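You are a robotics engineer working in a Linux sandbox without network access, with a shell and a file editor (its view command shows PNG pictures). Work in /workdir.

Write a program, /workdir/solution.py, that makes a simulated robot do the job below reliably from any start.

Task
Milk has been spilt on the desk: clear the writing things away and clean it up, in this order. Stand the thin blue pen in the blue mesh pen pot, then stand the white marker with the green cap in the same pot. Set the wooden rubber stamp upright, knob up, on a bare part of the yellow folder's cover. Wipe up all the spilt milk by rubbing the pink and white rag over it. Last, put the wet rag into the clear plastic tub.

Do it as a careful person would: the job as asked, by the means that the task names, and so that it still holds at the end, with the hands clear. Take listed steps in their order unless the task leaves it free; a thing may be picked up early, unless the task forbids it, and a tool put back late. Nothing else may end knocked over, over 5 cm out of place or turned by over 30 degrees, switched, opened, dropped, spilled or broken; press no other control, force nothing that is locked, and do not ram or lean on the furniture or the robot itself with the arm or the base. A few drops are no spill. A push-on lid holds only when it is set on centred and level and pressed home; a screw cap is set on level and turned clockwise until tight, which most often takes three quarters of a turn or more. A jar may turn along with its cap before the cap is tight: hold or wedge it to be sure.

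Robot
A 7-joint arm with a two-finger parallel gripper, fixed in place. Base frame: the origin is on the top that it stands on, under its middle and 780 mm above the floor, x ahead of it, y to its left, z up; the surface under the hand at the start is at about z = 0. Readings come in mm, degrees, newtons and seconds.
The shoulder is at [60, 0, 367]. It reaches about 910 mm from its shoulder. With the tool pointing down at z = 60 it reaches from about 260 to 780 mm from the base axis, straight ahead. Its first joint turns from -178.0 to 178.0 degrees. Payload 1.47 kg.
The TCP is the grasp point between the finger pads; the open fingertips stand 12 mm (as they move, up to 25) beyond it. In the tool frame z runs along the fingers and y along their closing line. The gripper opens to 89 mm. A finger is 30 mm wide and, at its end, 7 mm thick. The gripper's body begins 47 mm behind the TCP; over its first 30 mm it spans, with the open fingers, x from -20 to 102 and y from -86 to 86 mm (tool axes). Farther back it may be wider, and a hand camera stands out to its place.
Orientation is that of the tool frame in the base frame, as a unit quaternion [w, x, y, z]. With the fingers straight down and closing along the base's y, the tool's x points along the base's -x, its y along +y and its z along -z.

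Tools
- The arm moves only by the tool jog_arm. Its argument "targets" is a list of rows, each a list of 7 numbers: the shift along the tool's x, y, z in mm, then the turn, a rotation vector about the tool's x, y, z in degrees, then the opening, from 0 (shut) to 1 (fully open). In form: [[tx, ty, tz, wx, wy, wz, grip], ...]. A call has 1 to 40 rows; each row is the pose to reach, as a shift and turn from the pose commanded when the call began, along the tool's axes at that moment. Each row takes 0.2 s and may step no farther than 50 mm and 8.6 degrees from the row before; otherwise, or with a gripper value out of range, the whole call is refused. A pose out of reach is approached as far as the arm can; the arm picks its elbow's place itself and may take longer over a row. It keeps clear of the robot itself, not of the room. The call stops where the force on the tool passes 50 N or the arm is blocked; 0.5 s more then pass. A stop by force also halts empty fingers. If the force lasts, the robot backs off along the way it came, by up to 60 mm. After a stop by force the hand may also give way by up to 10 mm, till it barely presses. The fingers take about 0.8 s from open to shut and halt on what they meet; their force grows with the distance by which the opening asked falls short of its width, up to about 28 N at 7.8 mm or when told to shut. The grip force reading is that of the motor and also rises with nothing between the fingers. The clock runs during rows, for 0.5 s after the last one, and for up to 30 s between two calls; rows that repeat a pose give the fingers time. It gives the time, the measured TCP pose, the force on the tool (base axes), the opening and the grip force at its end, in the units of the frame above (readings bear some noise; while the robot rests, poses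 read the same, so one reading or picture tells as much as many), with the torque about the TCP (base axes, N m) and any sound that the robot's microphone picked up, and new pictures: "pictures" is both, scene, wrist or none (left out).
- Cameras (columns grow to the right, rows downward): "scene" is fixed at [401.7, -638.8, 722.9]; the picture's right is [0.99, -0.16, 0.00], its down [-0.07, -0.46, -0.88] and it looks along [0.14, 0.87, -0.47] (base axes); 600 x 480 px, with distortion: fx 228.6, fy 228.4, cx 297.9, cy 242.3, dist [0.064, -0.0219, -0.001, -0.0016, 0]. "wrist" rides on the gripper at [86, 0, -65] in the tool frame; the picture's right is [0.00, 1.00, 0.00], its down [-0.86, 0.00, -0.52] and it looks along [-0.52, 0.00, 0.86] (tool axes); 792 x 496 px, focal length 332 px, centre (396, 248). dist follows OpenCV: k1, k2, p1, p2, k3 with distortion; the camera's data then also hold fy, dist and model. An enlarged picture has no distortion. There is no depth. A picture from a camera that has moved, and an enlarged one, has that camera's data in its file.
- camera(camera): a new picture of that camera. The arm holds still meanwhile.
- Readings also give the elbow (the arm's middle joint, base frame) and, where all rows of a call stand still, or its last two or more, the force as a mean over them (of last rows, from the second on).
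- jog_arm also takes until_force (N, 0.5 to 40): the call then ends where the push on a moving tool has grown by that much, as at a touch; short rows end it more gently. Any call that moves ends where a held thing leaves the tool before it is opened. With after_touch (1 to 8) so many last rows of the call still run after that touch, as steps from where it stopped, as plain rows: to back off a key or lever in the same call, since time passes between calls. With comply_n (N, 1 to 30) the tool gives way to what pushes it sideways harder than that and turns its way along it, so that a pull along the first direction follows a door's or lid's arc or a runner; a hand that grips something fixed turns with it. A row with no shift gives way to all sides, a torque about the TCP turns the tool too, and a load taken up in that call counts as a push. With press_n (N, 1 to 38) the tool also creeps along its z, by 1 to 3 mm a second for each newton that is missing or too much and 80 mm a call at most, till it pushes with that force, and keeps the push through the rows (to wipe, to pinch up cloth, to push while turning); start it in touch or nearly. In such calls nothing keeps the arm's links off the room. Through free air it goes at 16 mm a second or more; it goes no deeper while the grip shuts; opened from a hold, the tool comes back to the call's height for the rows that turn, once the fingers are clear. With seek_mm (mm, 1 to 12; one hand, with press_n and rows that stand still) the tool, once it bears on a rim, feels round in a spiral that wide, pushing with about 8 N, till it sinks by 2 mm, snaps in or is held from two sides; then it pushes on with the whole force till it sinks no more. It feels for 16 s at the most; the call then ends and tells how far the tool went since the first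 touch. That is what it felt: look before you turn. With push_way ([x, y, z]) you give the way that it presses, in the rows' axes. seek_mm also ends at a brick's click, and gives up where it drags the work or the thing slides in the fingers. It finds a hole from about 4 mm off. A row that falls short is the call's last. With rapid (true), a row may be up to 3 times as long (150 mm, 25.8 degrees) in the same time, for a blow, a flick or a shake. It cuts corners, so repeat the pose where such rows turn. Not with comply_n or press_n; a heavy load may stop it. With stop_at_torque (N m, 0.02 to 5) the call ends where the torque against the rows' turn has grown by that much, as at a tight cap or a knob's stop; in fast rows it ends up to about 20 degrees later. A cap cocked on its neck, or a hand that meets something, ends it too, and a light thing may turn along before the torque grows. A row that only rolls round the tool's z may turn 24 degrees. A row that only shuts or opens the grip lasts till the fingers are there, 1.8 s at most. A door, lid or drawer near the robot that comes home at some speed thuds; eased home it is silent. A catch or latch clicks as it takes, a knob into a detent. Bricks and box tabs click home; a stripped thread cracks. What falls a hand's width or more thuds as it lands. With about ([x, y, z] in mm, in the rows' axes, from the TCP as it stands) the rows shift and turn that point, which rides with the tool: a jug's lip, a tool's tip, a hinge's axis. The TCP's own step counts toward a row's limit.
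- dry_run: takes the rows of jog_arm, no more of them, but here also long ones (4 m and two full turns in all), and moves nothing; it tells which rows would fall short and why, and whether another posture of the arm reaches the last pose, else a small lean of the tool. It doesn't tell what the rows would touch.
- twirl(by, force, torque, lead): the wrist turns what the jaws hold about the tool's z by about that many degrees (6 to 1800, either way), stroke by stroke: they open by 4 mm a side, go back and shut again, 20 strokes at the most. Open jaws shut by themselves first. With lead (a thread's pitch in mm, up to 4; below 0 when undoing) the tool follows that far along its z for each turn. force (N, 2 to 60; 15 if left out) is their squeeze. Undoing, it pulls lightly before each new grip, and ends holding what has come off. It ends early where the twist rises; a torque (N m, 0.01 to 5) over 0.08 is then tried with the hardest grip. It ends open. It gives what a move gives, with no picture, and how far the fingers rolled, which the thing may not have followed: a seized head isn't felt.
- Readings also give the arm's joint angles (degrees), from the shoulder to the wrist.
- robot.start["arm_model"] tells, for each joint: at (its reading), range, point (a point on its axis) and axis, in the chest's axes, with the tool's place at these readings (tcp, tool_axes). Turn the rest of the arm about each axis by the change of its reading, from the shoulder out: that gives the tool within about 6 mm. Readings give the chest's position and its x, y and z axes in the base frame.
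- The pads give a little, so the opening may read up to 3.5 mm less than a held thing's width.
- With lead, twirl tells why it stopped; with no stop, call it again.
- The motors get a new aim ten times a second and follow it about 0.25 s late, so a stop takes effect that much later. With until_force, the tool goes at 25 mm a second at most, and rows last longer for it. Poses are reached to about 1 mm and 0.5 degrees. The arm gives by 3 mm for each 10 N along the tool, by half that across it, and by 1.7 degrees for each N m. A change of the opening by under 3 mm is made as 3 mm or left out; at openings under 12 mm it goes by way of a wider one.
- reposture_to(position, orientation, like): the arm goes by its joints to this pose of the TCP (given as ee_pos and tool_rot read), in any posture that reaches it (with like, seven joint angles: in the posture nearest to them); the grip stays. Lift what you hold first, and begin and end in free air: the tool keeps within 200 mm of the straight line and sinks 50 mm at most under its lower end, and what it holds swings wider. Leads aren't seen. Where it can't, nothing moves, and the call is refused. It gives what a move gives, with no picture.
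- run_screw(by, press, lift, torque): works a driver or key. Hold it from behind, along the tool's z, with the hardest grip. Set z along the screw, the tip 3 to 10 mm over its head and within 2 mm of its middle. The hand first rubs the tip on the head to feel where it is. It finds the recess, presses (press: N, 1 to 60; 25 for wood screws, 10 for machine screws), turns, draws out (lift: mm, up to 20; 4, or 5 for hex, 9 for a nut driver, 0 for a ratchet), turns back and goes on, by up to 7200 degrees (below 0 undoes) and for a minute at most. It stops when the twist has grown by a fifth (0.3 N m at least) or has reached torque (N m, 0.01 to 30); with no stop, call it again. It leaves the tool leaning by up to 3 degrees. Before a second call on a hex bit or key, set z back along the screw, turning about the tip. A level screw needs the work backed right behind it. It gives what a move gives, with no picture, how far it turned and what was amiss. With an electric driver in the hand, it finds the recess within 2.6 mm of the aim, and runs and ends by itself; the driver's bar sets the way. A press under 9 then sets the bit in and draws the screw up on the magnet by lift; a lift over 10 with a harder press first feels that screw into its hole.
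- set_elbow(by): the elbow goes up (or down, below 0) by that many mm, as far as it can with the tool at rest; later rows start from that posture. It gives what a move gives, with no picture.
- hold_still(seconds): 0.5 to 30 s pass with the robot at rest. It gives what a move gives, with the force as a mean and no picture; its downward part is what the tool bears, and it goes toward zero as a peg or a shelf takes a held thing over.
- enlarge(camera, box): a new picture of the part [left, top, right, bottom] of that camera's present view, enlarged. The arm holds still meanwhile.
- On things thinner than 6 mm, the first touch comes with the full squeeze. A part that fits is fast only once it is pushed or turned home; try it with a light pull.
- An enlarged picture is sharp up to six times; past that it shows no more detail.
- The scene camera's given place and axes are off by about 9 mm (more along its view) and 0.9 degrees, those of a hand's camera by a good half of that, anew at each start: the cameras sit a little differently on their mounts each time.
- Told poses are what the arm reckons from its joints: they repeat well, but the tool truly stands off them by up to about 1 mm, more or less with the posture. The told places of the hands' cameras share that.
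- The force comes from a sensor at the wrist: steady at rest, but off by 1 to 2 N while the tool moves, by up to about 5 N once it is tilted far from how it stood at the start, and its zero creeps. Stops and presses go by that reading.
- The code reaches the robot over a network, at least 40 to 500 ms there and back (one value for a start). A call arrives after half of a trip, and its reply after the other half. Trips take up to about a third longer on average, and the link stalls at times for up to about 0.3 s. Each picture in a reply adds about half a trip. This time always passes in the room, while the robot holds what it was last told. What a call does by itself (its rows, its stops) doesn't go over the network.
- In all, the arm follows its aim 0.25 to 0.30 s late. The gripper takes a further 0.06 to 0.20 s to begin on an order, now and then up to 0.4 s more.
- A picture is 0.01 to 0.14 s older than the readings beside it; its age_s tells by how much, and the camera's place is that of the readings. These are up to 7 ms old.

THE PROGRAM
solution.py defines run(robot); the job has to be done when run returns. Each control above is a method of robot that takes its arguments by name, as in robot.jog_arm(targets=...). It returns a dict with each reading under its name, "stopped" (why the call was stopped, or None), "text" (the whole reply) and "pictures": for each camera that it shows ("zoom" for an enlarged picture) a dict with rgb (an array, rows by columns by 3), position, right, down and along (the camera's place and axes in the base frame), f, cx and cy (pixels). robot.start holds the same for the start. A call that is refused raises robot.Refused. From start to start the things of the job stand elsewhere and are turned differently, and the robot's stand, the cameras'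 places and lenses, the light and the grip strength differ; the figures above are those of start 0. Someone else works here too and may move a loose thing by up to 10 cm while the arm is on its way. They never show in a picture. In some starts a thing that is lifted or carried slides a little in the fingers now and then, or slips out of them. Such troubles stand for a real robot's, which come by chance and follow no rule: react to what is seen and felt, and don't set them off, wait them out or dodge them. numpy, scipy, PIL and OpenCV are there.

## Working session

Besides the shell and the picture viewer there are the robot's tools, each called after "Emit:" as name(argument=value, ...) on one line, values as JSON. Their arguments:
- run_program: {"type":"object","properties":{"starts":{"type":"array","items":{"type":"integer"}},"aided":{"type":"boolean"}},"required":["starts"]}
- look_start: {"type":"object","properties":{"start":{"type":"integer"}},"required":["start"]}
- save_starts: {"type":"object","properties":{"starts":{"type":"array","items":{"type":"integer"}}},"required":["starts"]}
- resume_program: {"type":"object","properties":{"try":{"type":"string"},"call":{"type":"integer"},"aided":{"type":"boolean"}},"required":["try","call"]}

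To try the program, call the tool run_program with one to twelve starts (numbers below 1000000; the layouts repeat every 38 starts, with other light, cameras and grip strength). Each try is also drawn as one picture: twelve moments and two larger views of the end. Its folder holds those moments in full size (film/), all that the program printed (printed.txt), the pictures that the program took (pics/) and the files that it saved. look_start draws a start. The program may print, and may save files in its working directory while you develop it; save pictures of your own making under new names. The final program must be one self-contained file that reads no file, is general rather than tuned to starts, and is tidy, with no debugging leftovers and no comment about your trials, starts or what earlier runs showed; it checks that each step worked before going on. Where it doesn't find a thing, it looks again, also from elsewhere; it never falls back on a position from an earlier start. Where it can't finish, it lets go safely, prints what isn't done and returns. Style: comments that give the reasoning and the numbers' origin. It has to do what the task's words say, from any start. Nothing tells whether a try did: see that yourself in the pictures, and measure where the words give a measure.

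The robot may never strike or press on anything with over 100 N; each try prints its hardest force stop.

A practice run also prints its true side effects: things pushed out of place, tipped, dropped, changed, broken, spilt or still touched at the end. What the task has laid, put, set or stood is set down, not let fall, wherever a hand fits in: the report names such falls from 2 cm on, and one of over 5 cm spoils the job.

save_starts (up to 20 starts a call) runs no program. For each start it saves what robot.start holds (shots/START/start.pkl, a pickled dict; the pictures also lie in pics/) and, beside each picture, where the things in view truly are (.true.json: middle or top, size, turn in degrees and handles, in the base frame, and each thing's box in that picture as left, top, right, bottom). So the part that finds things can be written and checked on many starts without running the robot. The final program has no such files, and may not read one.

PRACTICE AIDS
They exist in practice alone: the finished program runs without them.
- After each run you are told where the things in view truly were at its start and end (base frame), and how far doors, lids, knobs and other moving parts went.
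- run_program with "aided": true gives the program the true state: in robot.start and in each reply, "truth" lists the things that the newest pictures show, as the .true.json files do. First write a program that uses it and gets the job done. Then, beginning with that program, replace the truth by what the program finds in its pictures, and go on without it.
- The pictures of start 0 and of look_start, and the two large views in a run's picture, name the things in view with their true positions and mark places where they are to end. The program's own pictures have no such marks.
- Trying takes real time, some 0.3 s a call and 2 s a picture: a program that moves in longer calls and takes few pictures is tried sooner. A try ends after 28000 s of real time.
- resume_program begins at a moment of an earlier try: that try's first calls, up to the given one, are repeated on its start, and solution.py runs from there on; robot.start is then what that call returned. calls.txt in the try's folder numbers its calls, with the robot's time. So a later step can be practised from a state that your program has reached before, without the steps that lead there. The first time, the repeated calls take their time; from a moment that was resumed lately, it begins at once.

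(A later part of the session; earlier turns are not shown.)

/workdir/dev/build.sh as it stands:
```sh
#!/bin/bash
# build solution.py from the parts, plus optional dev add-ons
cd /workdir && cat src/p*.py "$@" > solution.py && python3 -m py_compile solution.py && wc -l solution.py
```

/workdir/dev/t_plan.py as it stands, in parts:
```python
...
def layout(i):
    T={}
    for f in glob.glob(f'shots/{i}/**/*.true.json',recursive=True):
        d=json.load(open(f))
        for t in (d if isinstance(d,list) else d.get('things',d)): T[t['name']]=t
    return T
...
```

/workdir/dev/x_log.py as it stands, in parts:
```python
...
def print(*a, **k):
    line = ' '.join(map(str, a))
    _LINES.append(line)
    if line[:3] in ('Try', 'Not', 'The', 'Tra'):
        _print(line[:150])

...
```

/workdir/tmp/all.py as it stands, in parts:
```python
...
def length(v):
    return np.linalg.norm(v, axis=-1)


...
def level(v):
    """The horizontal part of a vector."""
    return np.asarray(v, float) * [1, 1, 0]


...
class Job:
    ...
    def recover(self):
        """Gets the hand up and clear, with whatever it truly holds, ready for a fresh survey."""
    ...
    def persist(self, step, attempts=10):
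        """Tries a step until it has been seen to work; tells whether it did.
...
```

Emit:
resume_program(try="040_start5032", call=171)

```text
start 5032: the program ran to its end; ended at 470 s after 147 calls; force stops 0; side effects: none; picture: runs/043_start5032/film.png
truly, at the start (base frame, mm): pen middle [702.0, -39.0, 5.0], turned 11.0 degrees; pen pot middle [491.0, -77.0, 49.0], turned 20.0 degrees; marker pen middle [625.0, 134.0, 9.0], turned -22.0 degrees; rubber stamp middle [198.0, 29.0, 39.0], turned 30.0 degrees; yellow folder middle [553.0, 370.0, 25.0], turned 6.0 degrees; pink rag middle [817.0, 219.0, 8.0], its own corners [[751.0, 137.0, 1.0], [873.0, 185.0, 1.0], [892.0, 296.0, 5.0], [740.0, 297.0, 1.0]], 46% lying open; clear tub middle [450.0, 70.0, 30.0], turned 0.0 degrees; computer case middle [275.0, 544.0, 145.0], turned -5.0 degrees; small bubble wrap scrap middle [205.0, 315.0, 18.0], its own corners [[190.0, 261.0, 10.0], [258.0, 296.0, 29.0], [219.0, 368.0, 7.0], [152.0, 331.0, 3.0]], 95% lying open; near video lead plug middle [319.0, 337.0, 8.0], turned -98.0 degrees; near lead connector middle [232.0, 304.0, 9.0], turned -84.0 degrees; near lead plug middle [267.0, 259.0, 20.0], turned 125.0 degrees; far lead connector middle [351.0, 349.0, 9.0], turned -92.0 degrees; crumpled plastic bag middle [262.0, 246.0, 4.0], its own corners [[159.0, 159.0, 7.0], [348.0, 169.0, 0.0], [366.0, 330.0, 1.0], [166.0, 328.0, 0.0]], 80% lying open; far power lead middle [304.0, 420.0, 6.0]; far lead plug middle [325.0, 429.0, 20.0], turned 150.0 degrees
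truly, at the end (base frame, mm): pen pot middle [491.0, -77.0, 49.0], turned 20.0 degrees; marker pen middle [509.0, -88.0, 72.0], turned -107.0 degrees; rubber stamp middle [667.0, 319.0, 62.0], turned 142.0 degrees; yellow folder middle [553.0, 370.0, 25.0], turned 6.0 degrees; pink rag middle [817.0, 219.0, 8.0], its own corners [[751.0, 137.0, 1.0], [873.0, 185.0, 1.0], [892.0, 296.0, 5.0], [740.0, 297.0, 1.0]], 46% lying open; clear tub middle [459.0, 71.0, 30.0], turned -5.0 degrees; upper blue folder cover middle [555.0, 339.0, 21.0], turned to -0.0 degrees (shut 0.0, open 178.0); yellow folder cover middle [553.0, 371.0, 27.0], turned to -0.0 degrees (shut 0.0, open 178.0); lower blue folder cover middle [562.0, 324.0, 16.0], turned to -0.0 degrees (shut 0.0, open 178.0); upper blue folder middle [555.0, 338.0, 19.0], turned 4.0 degrees; lower blue folder middle [562.0, 323.0, 14.0], turned 4.0 degrees; top paper sheet middle [485.0, 339.0, 26.0], its own corners [[399.0, 224.0, 14.0], [594.0, 244.0, 16.0], [572.0, 454.0, 37.0], [377.0, 433.0, 35.0]], 100% lying open; bottom paper sheet middle [487.0, 338.0, 25.0], its own corners [[396.0, 226.0, 14.0], [592.0, 239.0, 15.0], [577.0, 450.0, 36.0], [382.0, 436.0, 35.0]], 100% lying open; middle paper sheet middle [484.0, 340.0, 26.0], its own corners [[402.0, 222.0, 14.0], [596.0, 249.0, 17.0], [567.0, 458.0, 37.0], [373.0, 431.0, 35.0]], 100% lying open; right monitor screen middle [688.0, 549.0, 193.0], turned to -0.0 degrees (shut 0.0, open 16.0); keyboard cord middle [680.0, 388.0, 9.0]
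truly, parts that move: computer power button slides from 0 (shut) to 2 (open) mm: -0 at the start, -0 to -0 on the way, -0 at the end; lower blue folder cover turns from 0 (shut) to 178 (open) degrees: -0 at the start, -0 to -0 on the way, -0 at the end; upper blue folder cover turns from 0 (shut) to 178 (open) degrees: -0 at the start, -0 to -0 on the way, -0 at the end; yellow folder cover turns from 0 (shut) to 178 (open) degrees: -0 at the start, -0 to -0 on the way, -0 at the end; left key slides from 0 (shut) to 3 (open) mm: -0 at the start, -0 to -0 on the way, -0 at the end; down key slides from 0 (shut) to 3 (open) mm: -0 at the start, -0 to -0 on the way, -0 at the end; up key slides from 0 (shut) to 3 (open) mm: -0 at the start, -0 to -0 on the way, -0 at the end; right monitor screen turns from 0 (shut) to 16 (open) degrees: -0 at the start, -0 to -0 on the way, -0 at the end
Trying again: the stamp can't be put down as it was held
The steps: True
```

```bash
cd /workdir && grep -v "camera \|enlarge \|dry_run\|hold_st" runs/043_start5032/log.txt | cut -c1-190 | awk '!/jog_arm 4 /' | head -120
```

```text
== survey 
    2 t257 jog_arm 7  [371.5 135.3 450.1] F[ 0.  -0.1 -0.7] w88.9  
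    3 t258 repostu   [435.5  -0.4 521.5] F[ 0.8  0.1 -0.1] w88.9  
    5 t260 repostu   [501.8 169.1 462.3] F[0.5 0.1 0.4] w88.9  
    7 t262 repostu   [641.3 134.3 328.8] F[ 0.2  0.  -0.3] w88.9  
   10 t266 repostu   [ 606.  -137.4  295.6] F[ 0.3  0.  -0.2] w88.9  
   12 t270 repostu   [471.9  96.4 311.6] F[ 0.4  0.2 -0.1] w88.9  
   15 t272 repostu   [406.9 -74.6 332.4] F[0.2 0.  0.1] w88.9  
   17 t274 repostu   [361.4  86.9 333.7] F[-0.1  0.  -0.2] w88.9  
      calibration wrist [-0.61, -1.25, -0.13, -0.17, 0.1, -0.37] [0.0, -0.07] 874
      calibration scene [-5.92, 1.45, -25.27, 0.85, 0.22, 0.79] [-0.02, -0.07] 1092
      fit pot 6v 0.68 at [491.1 -77.2  49. ] z[0.0, 0.0, 1.0] 0.1s
      fit tub 6v 0.61 at [457.   71.3  30. ] z[0.0, 0.0, 1.0] 0.2s
      fit pen 6v 0.58 at [485.1 -83.4  62.6] z[0.3, 0.46, -0.84] 0.7s
   20 t283 repostu   [516.3 -55.1 229.2] F[ 0.2 -0.1 -0.4] w88.9  
   22 t286 repostu   [ 456.6 -114.2  229.3] F[ 0.5 -0.1  0. ] w88.9  
   24 t289 repostu   [437.6  13.6 202.4] F[ 0.   0.  -0.5] w88.9  
      fit pen 3v 0.50 at [489.4 -75.2  67.3] z[0.32, 0.27, -0.91] 0.4s
      fit pen 9v 0.52 at [485.1 -83.4  62.6] z[0.3, 0.46, -0.84] 1.1s
   26 t292 repostu   [475.3   6.6 212.2] F[ 0.1  0.3 -0.3] w88.9  
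   28 t294 repostu   [526.  -74.1 229. ] F[-0.2 -0.2 -0.5] w88.9  
   30 t296 repostu   [444.9 -95.9 229.6] F[ 0.1  0.1 -0.2] w88.9  
      fit pen 3v 0.49 at [485.9 -83.9  62.5] z[0.37, 0.4, -0.84] 0.5s
      fit marker 12v 0.62 at [497.  -81.7  69.7] z[0.18, -0.07, 0.98] 1.7s
   32 t299 repostu   [456.5 -94.5 229.4] F[ 0.3 -0.2 -0.3] w88.9  
   34 t301 repostu   [516.7 -15.1 221.9] F[ 0.  -0.2 -0.2] w88.9  
   36 t303 repostu   [434.2  25.8 192.2] F[-0.2 -0.1 -0.7] w88.9  
      fit marker 3v 0.66 at [491.8 -94.6  68.2] z[0.28, 0.01, 0.96] 0.5s
      fit stamp 15v 0.44 at [373.8 124.8  15.5] z[0.78, 0.62, 0.0] 4.9s
   38 t311 repostu   [379.8 183.5 211.9] F[-0.1 -0.1 -0.4] w88.9  
   40 t313 repostu   [383.8  87.4 229.4] F[-0.3 -0.1  0. ] w88.9  
   42 t315 repostu   [260.8 186.3 195.1] F[-0.2 -0.3 -0.4] w88.9  
      fit stamp 3v 0.66 at [374.9 122.6  15.5] z[0.82, 0.57, 0.0] 1.0s
      milk [752.3  48.4   0. ] 12012 rag [814.4 217.8   0. ] 18569
== take stamp 
== choose_grip stamp 
      cost 10.7 opening 53.0 tilt 11 joints [ 27.   8.   0. 157. -31.  21. 112.]
   44 t322 jog_arm 1  [261.  186.1 195.1] F[ 0.  -0.4 -0.4] w52.8  
   45 t323 repostu   [336.6 130.5 185.2] F[ 0.3  0.3 -0.5] w52.8  
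   49 t330 jog_arm 3 {'until_force': 5} [335.9 131.2  83.5] F[0.2 0.1 0.1] w52.8  
   53 t334 jog_arm 11 {'until_force': 5} [335.6 131.6  32.3] F[ 0.2 -0.2  0. ] w52.8  
   54 t336 jog_arm 7 {'until_force': 3.5} [335.7 130.9  27. ] F[-0.4 -0.7  2.4] w52.8  
   56 t338 jog_arm 1  [335.5 130.8  27.2] F[-0.1 -0.7  1. ] w52.8  
   57 t340 jog_arm 1  [337.2 132.   29.8] F[-0.2  0.1  7. ] w17.7  
      grip stamp [ 26.6 -26.5  17.4] z[0.01, -1.0, -0.07] [(0.53, 0.92), (0.55, 0.88)]
== put  folder
== set_aside 
   63 t346 jog_arm 16  [287.4 101.7  69.6] F[-0.2 -0.1  0. ] w17.2  
      grip stamp [ 26.6 -26.5  17.4] z[0.01, -1.0, -0.07] [(0.49, 0.92), (0.45, 0.86)]
   66 t348 jog_arm 1  [287.2 101.6  69.5] F[ 0.2 -0.1 -0.7] w16.9  
   68 t351 jog_arm 8 {'until_force': 5} [287.2 101.7  33.9] F[ 0.1 -0.1 -0.3] w16.9  
   69 t353 jog_arm 40 {'until_force': 3.5} [287.5 102.1  31.4] F[ 0.1 -0.1 -0.3] w16.9 stopped in row 6: the force on the tool changed by as much as was asked; the commanded pos 
   71 t355 jog_arm 1  [287.6 101.9  31.3] F[0.  0.  0.1] w50.7  
   72 t357 jog_arm 6  [287.6 102.  101.1] F[ 0.6 -0.3  0. ] w50.7  
   73 t358 jog_arm 1  [287.6 102.  101. ] F[ 0.2 -0.1 -0.2] w88.9  
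Trying again: the stamp can't be put down as it was held
== recover 
   75 t360 jog_arm 7  [287.6 102.1 220.5] F[0.7 0.  0.2] w88.9  
   76 t361 jog_arm 1  [287.4 101.8 220.3] F[ 0.1 -0.1 -0.2] w88.9  
== survey 
   77 t365 repostu   [481.3 213.5 463. ] F[ 0.5 -0.1  0.1] w88.9  
   79 t367 repostu   [621.6 176.1 328.1] F[ 0.3 -0.4 -0.1] w88.9  
   82 t372 repostu   [585.6 -96.8 300.4] F[ 0.6 -0.2  0.2] w88.9  
   84 t376 repostu   [451.9 138.5 311. ] F[ 0.5 -0.1 -0.2] w88.9  
   87 t379 repostu   [384.1 -28.  327.5] F[ 0.2  0.1 -0.2] w88.9  
   89 t381 repostu   [339.9 132.3 330.9] F[ 0.  -0.2 -0.6] w88.9  
      fit pot 6v 0.68 at [490.6 -77.   49. ] z[0.0, 0.0, 1.0] 0.2s
      fit tub 6v 0.63 at [459.1  70.6  30. ] z[0.0, 0.0, 1.0] 0.3s
      fit pen 6v 0.59 at [521.1 -69.7  73.6] z[0.0, 0.1, 0.99] 0.8s
   92 t385 repostu   [533.7 -29.4 229.1] F[ 0.5 -0.1  0. ] w88.9  
   94 t386 repostu   [ 492.3 -100.6  229.7] F[ 0.5 -0.3 -0.2] w88.9  
   96 t389 repostu   [458.9  37.2 192.7] F[-0.1 -0.1 -0.5] w88.9  
      fit pen 3v 0.44 at [467.5 -84.6  67.8] z[-0.02, -0.41, 0.91] 0.5s
      fit pen 9v 0.49 at [487.  -85.1  62.6] z[0.35, 0.41, -0.84] 1.1s
   98 t392 repostu   [486.7  38.7 192.2] F[-0.6  0.  -0.4] w88.9  
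  100 t394 repostu   [445.4 -75.9 229.5] F[ 0.2 -0.2 -0.2] w88.9  
  102 t397 repostu   [526.9 -98.  229.3] F[ 0.  -0.1 -0.3] w88.9  
      fit pen 3v 0.46 at [487.  -85.1  62.6] z[0.35, 0.41, -0.84] 0.4s
      fit marker 12v 0.64 at [494.7 -79.4  68.6] z[0.23, -0.13, 0.97] 2.0s
      fit stamp 12v 0.75 at [276.1  61.9  17.1] z[0.44, -0.9, 0.01] 7.2s
      milk [752.3  48.4   0. ] 12012 rag [813.9 218.6   0. ] 18662
== take stamp 
== choose_grip stamp 
      cost 0.3 opening 53.0 tilt 63 joints [-31.  27.  -0. 146.  45.  67. 157.]
  104 t409 jog_arm 1  [526.9 -98.2 229.2] F[-0.2 -0.2 -0.4] w52.8  
  105 t412 repostu   [282.7  27.9 185.5] F[ 0.6  0.  -0.1] w52.8  
  109 t418 jog_arm 3 {'until_force': 5} [283.   27.3  91.2] F[ 0.7 -0.1  0.1] w52.8  
  113 t423 jog_arm 11 {'until_force': 5} [283.1  28.2  39.4] F[0.4 0.  0. ] w52.8  
  114 t425 jog_arm 7 {'until_force': 3.5} [283.9  27.2  35.9] F[ 0.8 -0.6  1. ] w52.8 stopped in row 7: the force on the tool changed by as much as was asked; the commanded pos 
  116 t428 jog_arm 1  [283.6  27.4  35.9] F[ 0.3 -0.1  0.4] w31.2  
      grip stamp [-0.3 -0.  40. ] z[-0.5, -0.0, -0.87] [(0.56, 0.84), (0.33, 0.45)]
== put  folder
  122 t438 jog_arm 23  [664.1 294.4 131.6] F[ 0.7 -0.4 -0.7] w30.7  
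      grip stamp [-0.3 -0.  40. ] z[-0.5, -0.0, -0.87] [(0.26, 0.83), (0.23, 0.26)]
  125 t441 jog_arm 1  [664.2 295.8 130.1] F[ 1.1 -0.4 -0.5] w30.7  
  126 t443 jog_arm 6 {'until_force': 5} [663.7 296.  102.9] F[ 0.5 -0.1 -0.4] w30.7  
  139 t460 jog_arm 1  [663.4 296.   98.1] F[0.7 0.  0.2] w51.5  
  140 t462 jog_arm 6  [662.8 296.4 167.7] F[ 0.4 -0.2 -0.1] w51.5  
  141 t463 jog_arm 1  [662.9 296.4 167.9] F[ 0.5 -0.1 -0.2] w88.4  
  142 t465 repostu   [618.2 272.5 252.1] F[-0.1  0.   0. ] w88.4  
  144 t467 repostu   [697.3 293.2 258.9] F[ 0.3 -0.2 -0.4] w88.4  
  146 t470 repostu   [599.5 306.  252. ] F[0.8 0.  0.1] w88.4  
      fit stamp 3v 0.72 at [667.  317.4  65.5] z[0.0, -0.09, 1.0] 2.2s
The steps: True
cpu 53.359544932999995
```

View /workdir/runs/043_start5032/film.png

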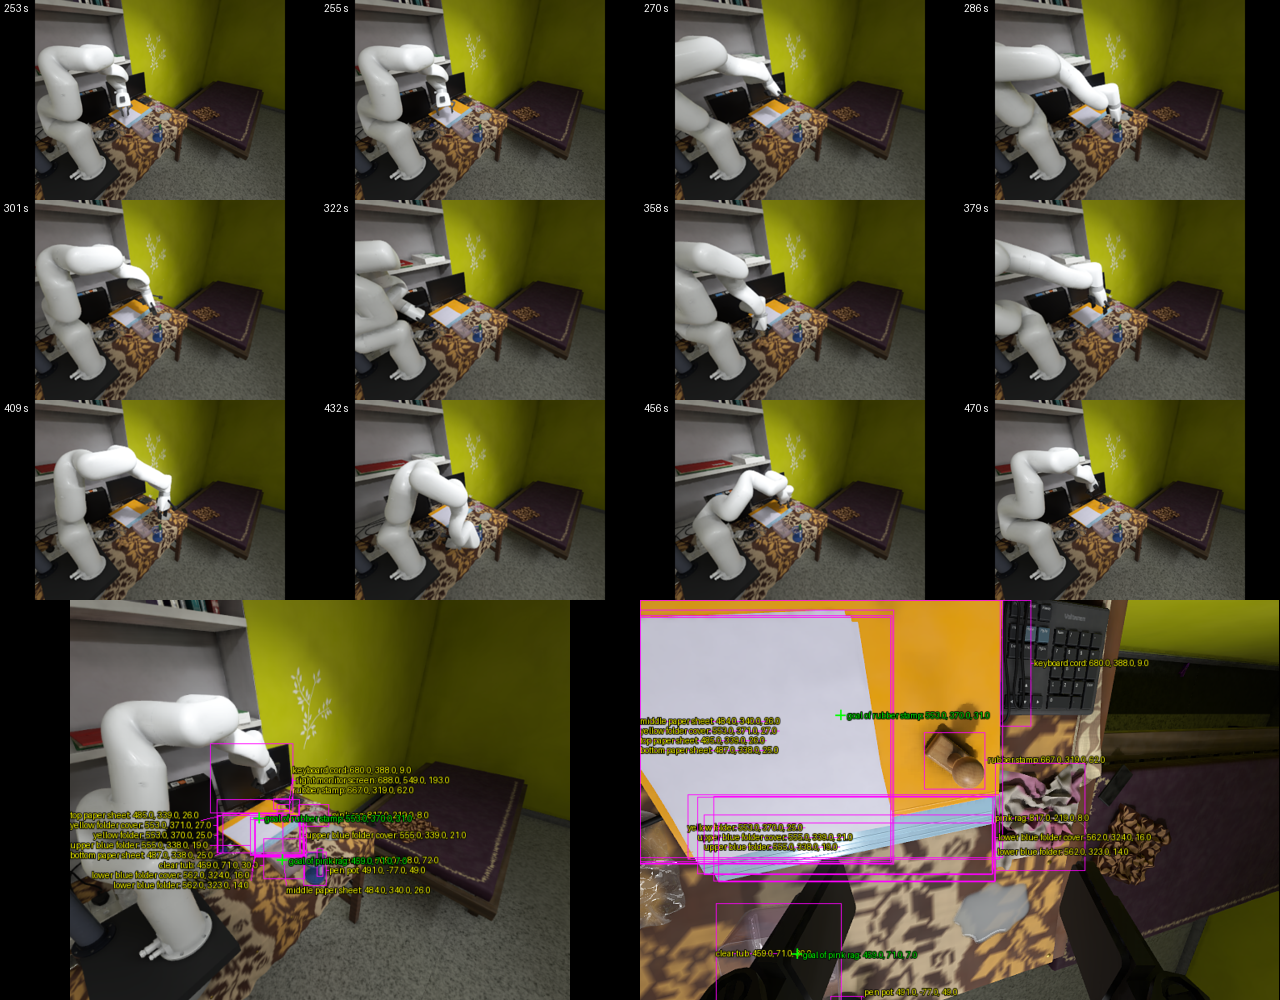

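```bash
cd /workdir && cat > dev/x_ragheld.py <<'EOF'


# ---- development add-on: surveys with the rag in the hand, then stows it ----
def _ragheld(robot):
    job = Job(robot)
    done = [job.persist(step) for step in (job.stand_pen, job.stand_marker, job.wipe_milk)]
    job.recover()
    print('The steps:', done, job.persist(job.stow_rag))
_run = _ragheld
EOF
dev/build.sh dev/x_log.py dev/x_ragheld.py; grep -n "no way to carry" -B12 -A3 runs/040_start5040/printed.txt | head -30; python - <<'EOF'
import sys; sys.path.insert(0,'dev')
from t_plan import *
for i in range(38):
    T=layout(i)
    try: print(i, T['clear tub']['centre'], T['clear tub']['yaw'], round(length(level(T['clear tub']['centre']))), end=' | ')
    except KeyError: pass
EOF
```

```text
2607 solution.py
1:Trying again: there is no way to carry the marker
2:Trying again: there is no way to carry the rag
3-Trying again: the tub is nowhere to be seen
4-Trying again: the tub is nowhere to be seen
5-Trying again: the tub is nowhere to be seen
0 [505.0, 77.0, 30.0] -17.0 511 | 1 [391.0, 68.0, 30.0] 84.0 397 | 2 [316.0, 43.0, 30.0] 1.0 319 | 3 [205.0, -266.0, 30.0] -69.0 336 | 4 [467.0, -296.0, 30.0] 45.0 553 | 5 [403.0, 74.0, 30.0] 99.0 410 | 6 [450.0, 70.0, 30.0] 0.0 455 | 7 [403.0, -304.0, 30.0] -45.0 505 | 8 [450.0, 70.0, 30.0] 0.0 455 | 9 [500.0, 70.0, 30.0] 0.0 505 | 10 [368.0, -269.0, 30.0] -45.0 456 | 11 [364.0, -45.0, 30.0] 156.0 367 | 12 [500.0, 70.0, 30.0] 0.0 505 | 13 [398.0, 71.0, 30.0] 103.0 404 | 14 [451.0, 29.0, 30.0] -177.0 452 | 15 [396.0, 76.0, 30.0] -84.0 403 | 16 [450.0, 70.0, 30.0] 0.0 455 | 17 [426.0, 49.0, 30.0] -10.0 429 | 18 [500.0, 70.0, 30.0] 0.0 505 | 19 [359.0, -385.0, 30.0] -41.0 526 | 20 [450.0, 70.0, 30.0] 0.0 455 | 21 [348.0, 74.0, 30.0] 89.0 356 | 22 [470.0, 87.0, 30.0] -74.0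 478 | 23 [339.0, -19.0, 30.0] -14.0 340 | 24 [302.0, 61.0, 30.0] -87.0 308 | 25 [276.0, 68.0, 30.0] 101.0 284 | 26 [450.0, 70.0, 30.0] 0.0 455 | 27 [500.0, 70.0, 30.0] 0.0 505 | 28 [281.0, 270.0, 30.0] -10.0 390 | 29 [268.0, 13.0, 30.0] -93.0 268 | 30 [450.0, 70.0, 30.0] 0.0 455 | 31 [352.0, -271.0, 30.0] -125.0 444 | 32 [355.0, 42.0, 30.0] -71.0 357 | 33 [452.0, 59.0, 30.0] 5.0 456 | 34 [400.0, 70.0, 30.0] 0.0 406 | 35 [450.0, 70.0, 30.0] 0.0 455 | 36 [478.0, 90.0, 30.0] 175.0 486 | 37 [423.0, 71.0, 30.0] -172.0 429 | 
```

Emit:
run_program(starts=[5040,481,485])

```text
start 5040: the program ran to its end; ended at 1141 s after 740 calls; force stops 0; side effects: none; picture: runs/044_start5040/film.png
truly, at the start (base frame, mm): pen middle [827.0, -62.0, 5.0], turned -30.0 degrees; pen pot middle [526.0, -84.0, 49.0], turned 28.0 degrees; marker pen middle [698.0, 37.0, 9.0], turned 62.0 degrees; rubber stamp middle [340.0, -50.0, 39.0], turned 23.0 degrees; yellow folder middle [603.0, 370.0, 25.0], turned 6.0 degrees; pink rag middle [867.0, 219.0, 8.0], its own corners [[801.0, 137.0, 1.0], [923.0, 185.0, 1.0], [942.0, 296.0, 5.0], [790.0, 297.0, 1.0]], 46% lying open; clear tub middle [302.0, 61.0, 30.0], turned -87.0 degrees
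truly, at the end (base frame, mm): pen middle [514.0, -106.0, 73.0], turned 50.0 degrees; pen pot middle [526.0, -84.0, 49.0], turned 28.0 degrees; marker pen middle [525.0, -75.0, 72.0], turned -88.0 degrees; rubber stamp middle [340.0, -50.0, 39.0], turned 23.0 degrees; yellow folder middle [603.0, 370.0, 25.0], turned 6.0 degrees; pink rag middle [286.0, 60.0, 22.0], its own corners [[265.0, 49.0, 5.0], [316.0, 62.0, 5.0], [275.0, 61.0, 5.0], [269.0, 79.0, 11.0]], 14% lying open; clear tub middle [302.0, 61.0, 30.0], turned -87.0 degrees; near power lead middle [296.0, 236.0, 6.0]; crumpled plastic bag middle [312.0, 246.0, 4.0], its own corners [[209.0, 159.0, 7.0], [398.0, 169.0, 0.0], [416.0, 330.0, 1.0], [216.0, 328.0, 0.0]], 80% lying open; near lead plug middle [317.0, 259.0, 20.0], turned 125.0 degrees; small bubble wrap scrap middle [255.0, 315.0, 18.0], its own corners [[240.0, 261.0, 10.0], [308.0, 296.0, 29.0], [269.0, 368.0, 7.0], [202.0, 331.0, 3.0]], 95% lying open; near lead connector middle [282.0, 304.0, 9.0], turned -84.0 degrees; near video lead plug middle [369.0, 337.0, 8.0], turned -98.0 degrees; far video lead plug middle [217.0, 365.0, 7.0], turned 68.0 degrees; large bubble wrap middle [111.0, 333.0, 25.0], its own corners [[-3.0, 180.0, 62.0], [177.0, 154.0, 40.0], [246.0, 481.0, 50.0], [28.0, 514.0, 58.0]], 86% lying open; far lead connector middle [401.0, 349.0, 9.0], turned -92.0 degrees
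truly, parts that move: computer power button slides from 0 (shut) to 2 (open) mm: -0 at the start, -0 to -0 on the way, -0 at the end; lower blue folder cover turns from 0 (shut) to 178 (open) degrees: -0 at the start, -0 to -0 on the way, -0 at the end; upper blue folder cover turns from 0 (shut) to 178 (open) degrees: -0 at the start, -0 to -0 on the way, -0 at the end; yellow folder cover turns from 0 (shut) to 178 (open) degrees: -0 at the start, -0 to -0 on the way, -0 at the end; left key slides from 0 (shut) to 3 (open) mm: -0 at the start, -0 to -0 on the way, -0 at the end; right ctrl key slides from 0 (shut) to 3 (open) mm: -0 at the start, -0 to -0 on the way, -0 at the end; down key slides from 0 (shut) to 3 (open) mm: -0 at the start, -0 to -0 on the way, -0 at the end; right key slides from 0 (shut) to 3 (open) mm: -0 at the start, -0 to -0 on the way, -0 at the end
Trying again: the pen isn't seen where it belongs
Trying again: the marker doesn't touch down where it should
Trying again: there is milk that the rag doesn't get to
Trying again: there is milk that the rag doesn't get to
Trying again: there is milk that the rag doesn't get to
Trying again: there is milk that the rag doesn't get to
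Trying again: there is milk that the rag doesn't get to
Trying again: there is milk that the rag doesn't get to
Trying again: there is milk that the rag doesn't get to
Trying again: there is milk that the rag doesn't get to
Trying again: there is milk that the rag doesn't get to
Trying again: there is milk that the rag doesn't get to
The steps: [True, True, False] True

start 481: the program ran to its end; ended at 1078 s after 556 calls; force stops 0; side effects: none; picture: runs/044_start481/film.png
truly, at the start (base frame, mm): pen middle [668.0, -74.0, 5.0], turned 111.0 degrees; pen pot middle [530.0, -74.0, 49.0], turned -21.0 degrees; marker pen middle [644.0, 113.0, 9.0], turned -57.0 degrees; rubber stamp middle [429.0, -83.0, 39.0], turned 70.0 degrees; yellow folder middle [553.0, 370.0, 25.0], turned 6.0 degrees; pink rag middle [817.0, 219.0, 8.0], its own corners [[751.0, 137.0, 1.0], [873.0, 185.0, 1.0], [892.0, 296.0, 5.0], [740.0, 297.0, 1.0]], 46% lying open; clear tub middle [276.0, 68.0, 30.0], turned 101.0 degrees; computer case middle [275.0, 544.0, 145.0], turned -5.0 degrees; top paper sheet middle [485.0, 339.0, 26.0], its own corners [[399.0, 224.0, 14.0], [594.0, 244.0, 16.0], [572.0, 454.0, 37.0], [377.0, 433.0, 35.0]], 100% lying open; middle paper sheet middle [485.0, 340.0, 26.0], its own corners [[402.0, 222.0, 14.0], [596.0, 248.0, 17.0], [567.0, 458.0, 37.0], [373.0, 431.0, 35.0]], 100% lying open; near video lead plug middle [319.0, 337.0, 8.0], turned -98.0 degrees; bottom paper sheet middle [487.0, 338.0, 25.0], its own corners [[396.0, 226.0, 14.0], [592.0, 239.0, 15.0], [578.0, 450.0, 36.0], [382.0, 436.0, 35.0]], 100% lying open; far lead connector middle [351.0, 349.0, 9.0], turned -92.0 degrees; near lead plug middle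 [267.0, 259.0, 20.0], turned 125.0 degrees; video lead middle [446.0, 307.0, 4.0]; crumpled plastic bag middle [262.0, 246.0, 4.0], its own corners [[159.0, 159.0, 7.0], [348.0, 169.0, 0.0], [366.0, 330.0, 1.0], [166.0, 328.0, 0.0]], 80% lying open
truly, at the end (base frame, mm): pen middle [536.0, -73.0, 62.0], turned 177.0 degrees; pen pot middle [530.0, -74.0, 49.0], turned -21.0 degrees; marker pen middle [520.0, -94.0, 72.0], turned -149.0 degrees; rubber stamp middle [429.0, -83.0, 39.0], turned 70.0 degrees; yellow folder middle [553.0, 370.0, 25.0], turned 6.0 degrees; pink rag middle [276.0, 78.0, 21.0], its own corners [[258.0, 91.0, 14.0], [276.0, 36.0, 9.0], [266.0, 53.0, 5.0], [269.0, 26.0, 9.0]], 15% lying open; clear tub middle [276.0, 68.0, 30.0], turned 101.0 degrees; near power lead middle [246.0, 236.0, 6.0]; near lead plug middle [267.0, 259.0, 20.0], turned 125.0 degrees; crumpled plastic bag middle [262.0, 246.0, 4.0], its own corners [[159.0, 159.0, 7.0], [348.0, 169.0, 0.0], [366.0, 330.0, 1.0], [166.0, 328.0, 0.0]], 80% lying open; near lead connector middle [232.0, 304.0, 9.0], turned -84.0 degrees; small bubble wrap scrap middle [205.0, 315.0, 18.0], its own corners [[190.0, 261.0, 10.0], [258.0, 296.0, 29.0], [219.0, 368.0, 7.0], [152.0, 331.0, 3.0]], 95% lying open; near video lead plug middle [319.0, 337.0, 8.0], turned -98.0 degrees; far video lead plug middle [167.0, 365.0, 7.0], turned 68.0 degrees; far lead connector middle [351.0, 349.0, 9.0], turned -92.0 degrees; large bubble wrap middle [61.0, 333.0, 25.0], its own corners [[-53.0, 180.0, 62.0], [127.0, 154.0, 40.0], [196.0, 481.0, 50.0], [-22.0, 514.0, 58.0]], 86% lying open
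truly, parts that move: computer power button slides from 0 (shut) to 2 (open) mm: -0 at the start, -0 to -0 on the way, -0 at the end; lower blue folder cover turns from 0 (shut) to 178 (open) degrees: -0 at the start, -0 to -0 on the way, -0 at the end; upper blue folder cover turns from 0 (shut) to 178 (open) degrees: -0 at the start, -0 to -0 on the way, -0 at the end; yellow folder cover turns from 0 (shut) to 178 (open) degrees: -0 at the start, -0 to -0 on the way, -0 at the end; left key slides from 0 (shut) to 3 (open) mm: -0 at the start, -0 to -0 on the way, -0 at the end; down key slides from 0 (shut) to 3 (open) mm: -0 at the start, -0 to -0 on the way, -0 at the end; right monitor screen turns from 0 (shut) to 16 (open) degrees: -0 at the start, -0 to -0 on the way, -0 at the end; right ctrl key slides from 0 (shut) to 3 (open) mm: -0 at the start, -0 to -0 on the way, -0 at the end
Trying again: the tub is no longer where it was
Trying again: there is milk that the rag doesn't get to
Trying again: there is milk that the rag doesn't get to
Trying again: there is milk that the rag doesn't get to
The steps: [True, True, True] True

start 485: the program ran to its end; ended at 362 s after 224 calls; force stops 0; side effects: none; picture: runs/044_start485/film.png
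truly, at the start (base frame, mm): pen middle [715.0, -95.0, 5.0], turned 0.0 degrees; pen pot middle [605.0, -65.0, 49.0], turned 0.0 degrees; marker pen middle [706.0, 46.0, 9.0], turned 100.0 degrees; rubber stamp middle [397.0, 77.0, 39.0], turned 169.0 degrees; yellow folder middle [603.0, 370.0, 25.0], turned 6.0 degrees; pink rag middle [867.0, 219.0, 8.0], its own corners [[801.0, 137.0, 1.0], [923.0, 185.0, 1.0], [942.0, 296.0, 5.0], [790.0, 297.0, 1.0]], 46% lying open; clear tub middle [268.0, 13.0, 30.0], turned -93.0 degrees; top paper sheet middle [535.0, 339.0, 26.0], its own corners [[449.0, 224.0, 14.0], [644.0, 244.0, 16.0], [622.0, 454.0, 37.0], [427.0, 433.0, 35.0]], 100% lying open; middle paper sheet middle [535.0, 340.0, 26.0], its own corners [[452.0, 222.0, 14.0], [646.0, 248.0, 17.0], [617.0, 458.0, 37.0], [423.0, 431.0, 35.0]], 100% lying open; bottom paper sheet middle [537.0, 338.0, 25.0], its own corners [[446.0, 226.0, 14.0], [642.0, 239.0, 15.0], [628.0, 450.0, 36.0], [432.0, 436.0, 35.0]], 100% lying open; video lead middle [496.0, 307.0, 4.0]; near lead plug middle [317.0, 259.0, 20.0], turned 125.0 degrees; near video lead plug middle [369.0, 337.0, 8.0], turned -98.0 degrees; crumpled plastic bag middle [312.0, 246.0, 4.0], its own corners [[209.0, 159.0, 7.0], [398.0, 169.0, 0.0], [416.0, 330.0, 1.0], [216.0, 328.0, 0.0]], 80% lying open; far lead connector middle [401.0, 349.0, 9.0], turned -92.0 degrees; near power lead middle [296.0, 236.0, 6.0]
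truly, at the end (base frame, mm): pen middle [604.0, -90.0, 73.0], turned -91.0 degrees; pen pot middle [605.0, -65.0, 49.0], turned 0.0 degrees; marker pen middle [599.0, -67.0, 65.0], turned -137.0 degrees; rubber stamp middle [397.0, 77.0, 39.0], turned 169.0 degrees; yellow folder middle [603.0, 370.0, 25.0], turned 6.0 degrees; pink rag middle [255.0, 19.0, 24.0], its own corners [[234.0, 58.0, 5.0], [219.0, -30.0, 19.0], [274.0, 9.0, 5.0], [227.0, 44.0, 5.0]], 13% lying open; clear tub middle [268.0, 13.0, 30.0], turned -93.0 degrees; near power lead middle [296.0, 236.0, 6.0]; crumpled plastic bag middle [312.0, 246.0, 4.0], its own corners [[209.0, 159.0, 7.0], [398.0, 169.0, 0.0], [416.0, 330.0, 1.0], [216.0, 328.0, 0.0]], 80% lying open; near lead plug middle [317.0, 259.0, 20.0], turned 125.0 degrees; small bubble wrap scrap middle [255.0, 315.0, 18.0], its own corners [[240.0, 261.0, 10.0], [308.0, 296.0, 29.0], [269.0, 368.0, 7.0], [202.0, 331.0, 3.0]], 95% lying open; near lead connector middle [282.0, 304.0, 9.0], turned -84.0 degrees; large bubble wrap middle [111.0, 333.0, 25.0], its own corners [[-3.0, 180.0, 62.0], [177.0, 154.0, 40.0], [246.0, 481.0, 50.0], [28.0, 514.0, 58.0]], 86% lying open; far video lead plug middle [217.0, 365.0, 7.0], turned 68.0 degrees; near video lead plug middle [369.0, 337.0, 8.0], turned -98.0 degrees; far lead connector middle [401.0, 349.0, 9.0], turned -92.0 degrees
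truly, parts that move: computer power button slides from 0 (shut) to 2 (open) mm: -0 at the start, -0 to -0 on the way, -0 at the end; lower blue folder cover turns from 0 (shut) to 178 (open) degrees: -0 at the start, -0 to -0 on the way, -0 at the end; upper blue folder cover turns from 0 (shut) to 178 (open) degrees: -0 at the start, -0 to -0 on the way, -0 at the end; yellow folder cover turns from 0 (shut) to 178 (open) degrees: -0 at the start, -0 to -0 on the way, -0 at the end; right key slides from 0 (shut) to 3 (open) mm: -0 at the start, -0 to -0 on the way, -0 at the end; down key slides from 0 (shut) to 3 (open) mm: -0 at the start, -0 to -0 on the way, -0 at the end; number pad zero key slides from 0 (shut) to 3 (open) mm: -0 at the start, -0 to -0 on the way, -0 at the end; left key slides from 0 (shut) to 3 (open) mm: -0 at the start, -0 to -0 on the way, -0 at the end
The steps: [True, True, True] True
```

```bash
cd /workdir && for r in 044_start5040 044_start481; do echo $r; grep -n "milk\|strokes\|== rub\|Trying\|== surv\|== pinch" runs/$r/log.txt | cut -c1-200 | head -70; done
```

```text
044_start5040
2:== survey 
28:      milk [801.6  48.7   0. ] 11788 rag [861.4 216.4   0. ] 18281
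93:Trying again: the pen isn't seen where it belongs
96:== survey 
117:      milk [801.6  48.7   0. ] 11788 rag [861.3 216.2   0. ] 18281
149:Trying again: the marker doesn't touch down where it should
153:== survey marker
173:      milk [801.6  48.7   0. ] 11788 rag [861.7 216.4   0. ] 18362
219:      milk seen 3 views [([803.0, 49.0], 11812), ([807.0, 142.0], 31)]
220:== rub 
221:== pinch_rag 
246:      strokes 60 hub [804.9  57.3   0. ] tilt 22 az 0 joints [ 5. 67. -0. 72. -5. 20. 37.] drawn in 0
257:      strokes 65 hub [804.9  57.3   0. ] tilt 22 az 0 joints [ 5. 67. -0. 72. -5. 20. 37.] drawn in 0
272:      milk seen 3 views [([676.0, 39.0], 150)]
273:== rub 
285:      strokes 11 hub [669.9  42.3   0. ] tilt 6 az 160 joints [ 3. 57. -0. 81.  3. 48. 91.] drawn in 0
290:      strokes 11 hub [669.9  42.3   0. ] tilt 6 az 160 joints [ 3. 57. -0. 81.  3. 48. 91.] drawn in 0
299:      milk seen 3 views [([677.0, 37.0], 112)]
300:== rub 
312:      strokes 11 hub [669.9  42.3   0. ] tilt 6 az 0 joints [ 4. 50. -0. 97. -1. 26. 65.] drawn in 0
317:      strokes 11 hub [669.9  42.3   0. ] tilt 6 az 0 joints [ 4. 50. -0. 97. -1. 26. 65.] drawn in 0
326:      milk seen 3 views [([676.0, 39.0], 137)]
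327:== rub 
339:      strokes 11 hub [669.9  42.3   0. ] tilt 6 az 160 joints [  3.  57.  -0.  81.   3.  48. 121.] drawn in 0
344:      strokes 11 hub [669.9  42.3   0. ] tilt 6 az 160 joints [  3.  57.  -0.  81.   3.  48. 121.] drawn in 0
353:      milk seen 3 views [([674.0, 41.0], 181)]
354:== rub 
366:      strokes 11 hub [669.9  42.3   0. ] tilt 6 az 0 joints [  4.  50.  -0.  97.  -1.  26. 125.] drawn in 0
371:      strokes 11 hub [669.9  42.3   0. ] tilt 6 az 0 joints [  4.  50.  -0.  97.  -1.  26. 125.] drawn in 0
380:      milk seen 3 views [([676.0, 40.0], 181)]
381:== rub 
393:      strokes 11 hub [669.9  42.3   0. ] tilt 6 az 0 joints [  4.  50.  -0.  97.  -1.  26. 125.] drawn in 0
398:      strokes 11 hub [669.9  42.3   0. ] tilt 6 az 0 joints [  4.  50.  -0.  97.  -1.  26. 125.] drawn in 0
407:      milk seen 3 views [([677.0, 38.0], 131)]
408:== rub 
420:      strokes 11 hub [669.9  42.3   0. ] tilt 6 az 0 joints [  4.  50.  -0.  97.  -1.  26. 125.] drawn in 0
425:      strokes 11 hub [669.9  42.3   0. ] tilt 6 az 0 joints [  4.  50.  -0.  97.  -1.  26. 125.] drawn in 0
434:      milk seen 3 views [([677.0, 35.0], 31)]
435:== rub 
447:      strokes 11 hub [669.9  42.3   0. ] tilt 6 az 0 joints [ 4. 50. -0. 97. -1. 26. 65.] drawn in 0
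452:      strokes 11 hub [669.9  42.3   0. ] tilt 6 az 0 joints [ 4. 50. -0. 97. -1. 26. 65.] drawn in 0
461:      milk seen 3 views [([677.0, 37.0], 75)]
462:== rub 
474:      strokes 11 hub [669.9  42.3   0. ] tilt 6 az 160 joints [  3.  57.  -0.  81.   3.  48. 121.] drawn in 0
479:      strokes 11 hub [669.9  42.3   0. ] tilt 6 az 160 joints [  3.  57.  -0.  81.   3.  48. 121.] drawn in 0
488:      milk seen 3 views [([675.0, 37.0], 93)]
489:== rub 
501:      strokes 11 hub [669.9  42.3   0. ] tilt 6 az 0 joints [ 4. 50. -0. 97. -1. 26. 65.] drawn in 0
506:      strokes 11 hub [669.9  42.3   0. ] tilt 6 az 0 joints [ 4. 50. -0. 97. -1. 26. 65.] drawn in 0
515:      milk seen 3 views [([676.0, 37.0], 100)]
516:Trying again: there is milk that the rag doesn't get to
520:== survey rag
549:      milk [799.6  48.9   0. ] 12262 rag [861.7 216.4   0. ] 18362
556:      milk seen 3 views [([675.0, 41.0], 137)]
557:Trying again: there is milk that the rag doesn't get to
561:== survey rag
590:      milk [799.6  48.9   0. ] 12262 rag [861.7 216.4   0. ] 18362
597:      milk seen 3 views [([676.0, 39.0], 175)]
598:Trying again: there is milk that the rag doesn't get to
602:== survey rag
631:      milk [799.4  48.8   0. ] 12275 rag [861.7 216.4   0. ] 18362
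638:      milk seen 3 views [([677.0, 39.0], 168)]
639:Trying again: there is milk that the rag doesn't get to
643:== survey rag
672:      milk [799.4  48.8   0. ] 12275 rag [861.7 216.4   0. ] 18362
679:      milk seen 3 views [([678.0, 37.0], 118)]
680:Trying again: there is milk that the rag doesn't get to
684:== survey rag
713:      milk [799.4  48.8   0. ] 12275 rag [861.7 216.4   0. ] 18362
720:      milk seen 3 views [([677.0, 40.0], 175)]
044_start481
2:== survey 
28:      milk [752.1  49.2   0. ] 11806 rag [813.1 218.5   0. ] 18594
41:Trying again: the tub is no longer where it was
46:== survey 
67:      milk [752.1  49.2   0. ] 11806 rag [812.9 218.9   0. ] 18538
201:      milk seen 3 views [([753.0, 50.0], 11850), ([758.0, 144.0], 68)]
202:== rub 
203:== pinch_rag 
228:      strokes 60 hub [748.4  53.8   0. ] tilt 6 az 60 joints [  3.  67.   0.  64.   7.  46. 148.] drawn in 0
239:      strokes 67 hub [748.4  53.8   0. ] tilt 6 az 60 joints [  3.  67.   0.  64.   7.  46. 148.] drawn in 0
254:      milk seen 3 views [([635.0, 10.0], 143), ([628.0, 35.0], 131)]
255:== rub 
267:      strokes 14 hub [628.4  23.8   0. ] tilt 6 az -120 joints [ 4. 49.  0. 98. -8. 37. 71.] drawn in 0
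272:      strokes 14 hub [628.4  23.8   0. ] tilt 6 az -120 joints [ 4. 49.  0. 98. -8. 37. 71.] drawn in 0
281:      milk seen 3 views [([627.0, 35.0], 150), ([634.0, 9.0], 125)]
282:== rub 
293:      strokes 14 hub [628.4  23.8   0. ] tilt 6 az -100 joints [  4.  48.   0. 100. -10.  34. 103.] drawn in 0
298:      strokes 14 hub [628.4  23.8   0. ] tilt 6 az -100 joints [  4.  48.   0. 100. -10.  34. 103.] drawn in 0
307:      milk seen 3 views [([626.0, 35.0], 150), ([634.0, 9.0], 125)]
308:== rub 
320:      strokes 14 hub [628.4  23.8   0. ] tilt 6 az -100 joints [  4.  48.   0. 100. -10.  34. 103.] drawn in 0
325:      strokes 14 hub [628.4  23.8   0. ] tilt 6 az -100 joints [  4.  48.   0. 100. -10.  34. 103.] drawn in 0
334:      milk seen 3 views [([628.0, 35.0], 131), ([636.0, 10.0], 68)]
335:== rub 
347:      strokes 14 hub [628.4  23.8   0. ] tilt 6 az -160 joints [ 3. 50.  0. 94. -3. 41. 65.] drawn in 0
352:      strokes 14 hub [628.4  23.8   0. ] tilt 6 az -160 joints [ 3. 50.  0. 94. -3. 41. 65.] drawn in 0
361:      milk seen 3 views [([626.0, 35.0], 150), ([634.0, 10.0], 118)]
362:== rub 
374:      strokes 14 hub [628.4  23.8   0. ] tilt 6 az -140 joints [ 4. 50.  0. 96. -6. 40. 98.] drawn in 0
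379:      strokes 14 hub [628.4  23.8   0. ] tilt 6 az -140 joints [ 4. 50.  0. 96. -6. 40. 98.] drawn in 0
388:      milk seen 3 views [([627.0, 35.0], 150), ([634.0, 10.0], 131)]
389:== rub 
401:      strokes 14 hub [628.4  23.8   0. ] tilt 6 az -100 joints [  4.  48.   0. 100. -10.  34. 103.] drawn in 0
406:      strokes 14 hub [628.4  23.8   0. ] tilt 6 az -100 joints [  4.  48.   0. 100. -10.  34. 103.] drawn in 0
415:      milk seen 3 views [([627.0, 35.0], 143), ([634.0, 10.0], 118)]
416:== rub 
428:      strokes 14 hub [628.4  23.8   0. ] tilt 6 az -120 joints [ 4. 49.  0. 98. -8. 37. 71.] drawn in 0
433:      strokes 14 hub [628.4  23.8   0. ] tilt 6 az -120 joints [ 4. 49.  0. 98. -8. 37. 71.] drawn in 0
442:      milk seen 3 views [([635.0, 10.0], 137), ([628.0, 35.0], 131)]
443:== rub 
455:      strokes 14 hub [628.4  23.8   0. ] tilt 6 az -100 joints [  4.  48.   0. 100. -10.  34. 103.] drawn in 0
460:      strokes 14 hub [628.4  23.8   0. ] tilt 6 az -100 joints [  4.  48.   0. 100. -10.  34. 103.] drawn in 0
469:      milk seen 3 views [([633.0, 11.0], 118), ([628.0, 35.0], 118)]
470:== rub 
482:      strokes 14 hub [628.4  23.8   0. ] tilt 6 az -140 joints [ 4. 50.  0. 96. -6. 40. 68.] drawn in 0
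487:      strokes 14 hub [628.4  23.8   0. ] tilt 6 az -140 joints [ 4. 50.  0. 96. -6. 40. 68.] drawn in 0
496:      milk seen 3 views [([627.0, 35.0], 143), ([634.0, 10.0], 131)]
497:Trying again: there is milk that the rag doesn't get to
501:== survey rag
532:      milk [749.2  49.3   0. ] 12406 rag [812.9 218.9   0. ] 18538
539:      milk seen 3 views [([628.0, 36.0], 68), ([655.0, 34.0], 50)]
540:Trying again: there is milk that the rag doesn't get to
544:== survey rag
575:      milk [748.7  49.2   0. ] 12462 rag [812.9 218.9   0. ] 18538
582:      milk seen 3 views [([653.0, 34.0], 31)]
583:Trying again: there is milk that the rag doesn't get to
587:== survey rag
618:      milk [748.7  49.2   0. ] 12462 rag [812.9 218.9   0. ] 18538
625:      milk seen 3 views []
631:== survey rag
662:      milk [748.7  49.2   0. ] 12462 rag [812.9 218.9   0. ] 18538
```

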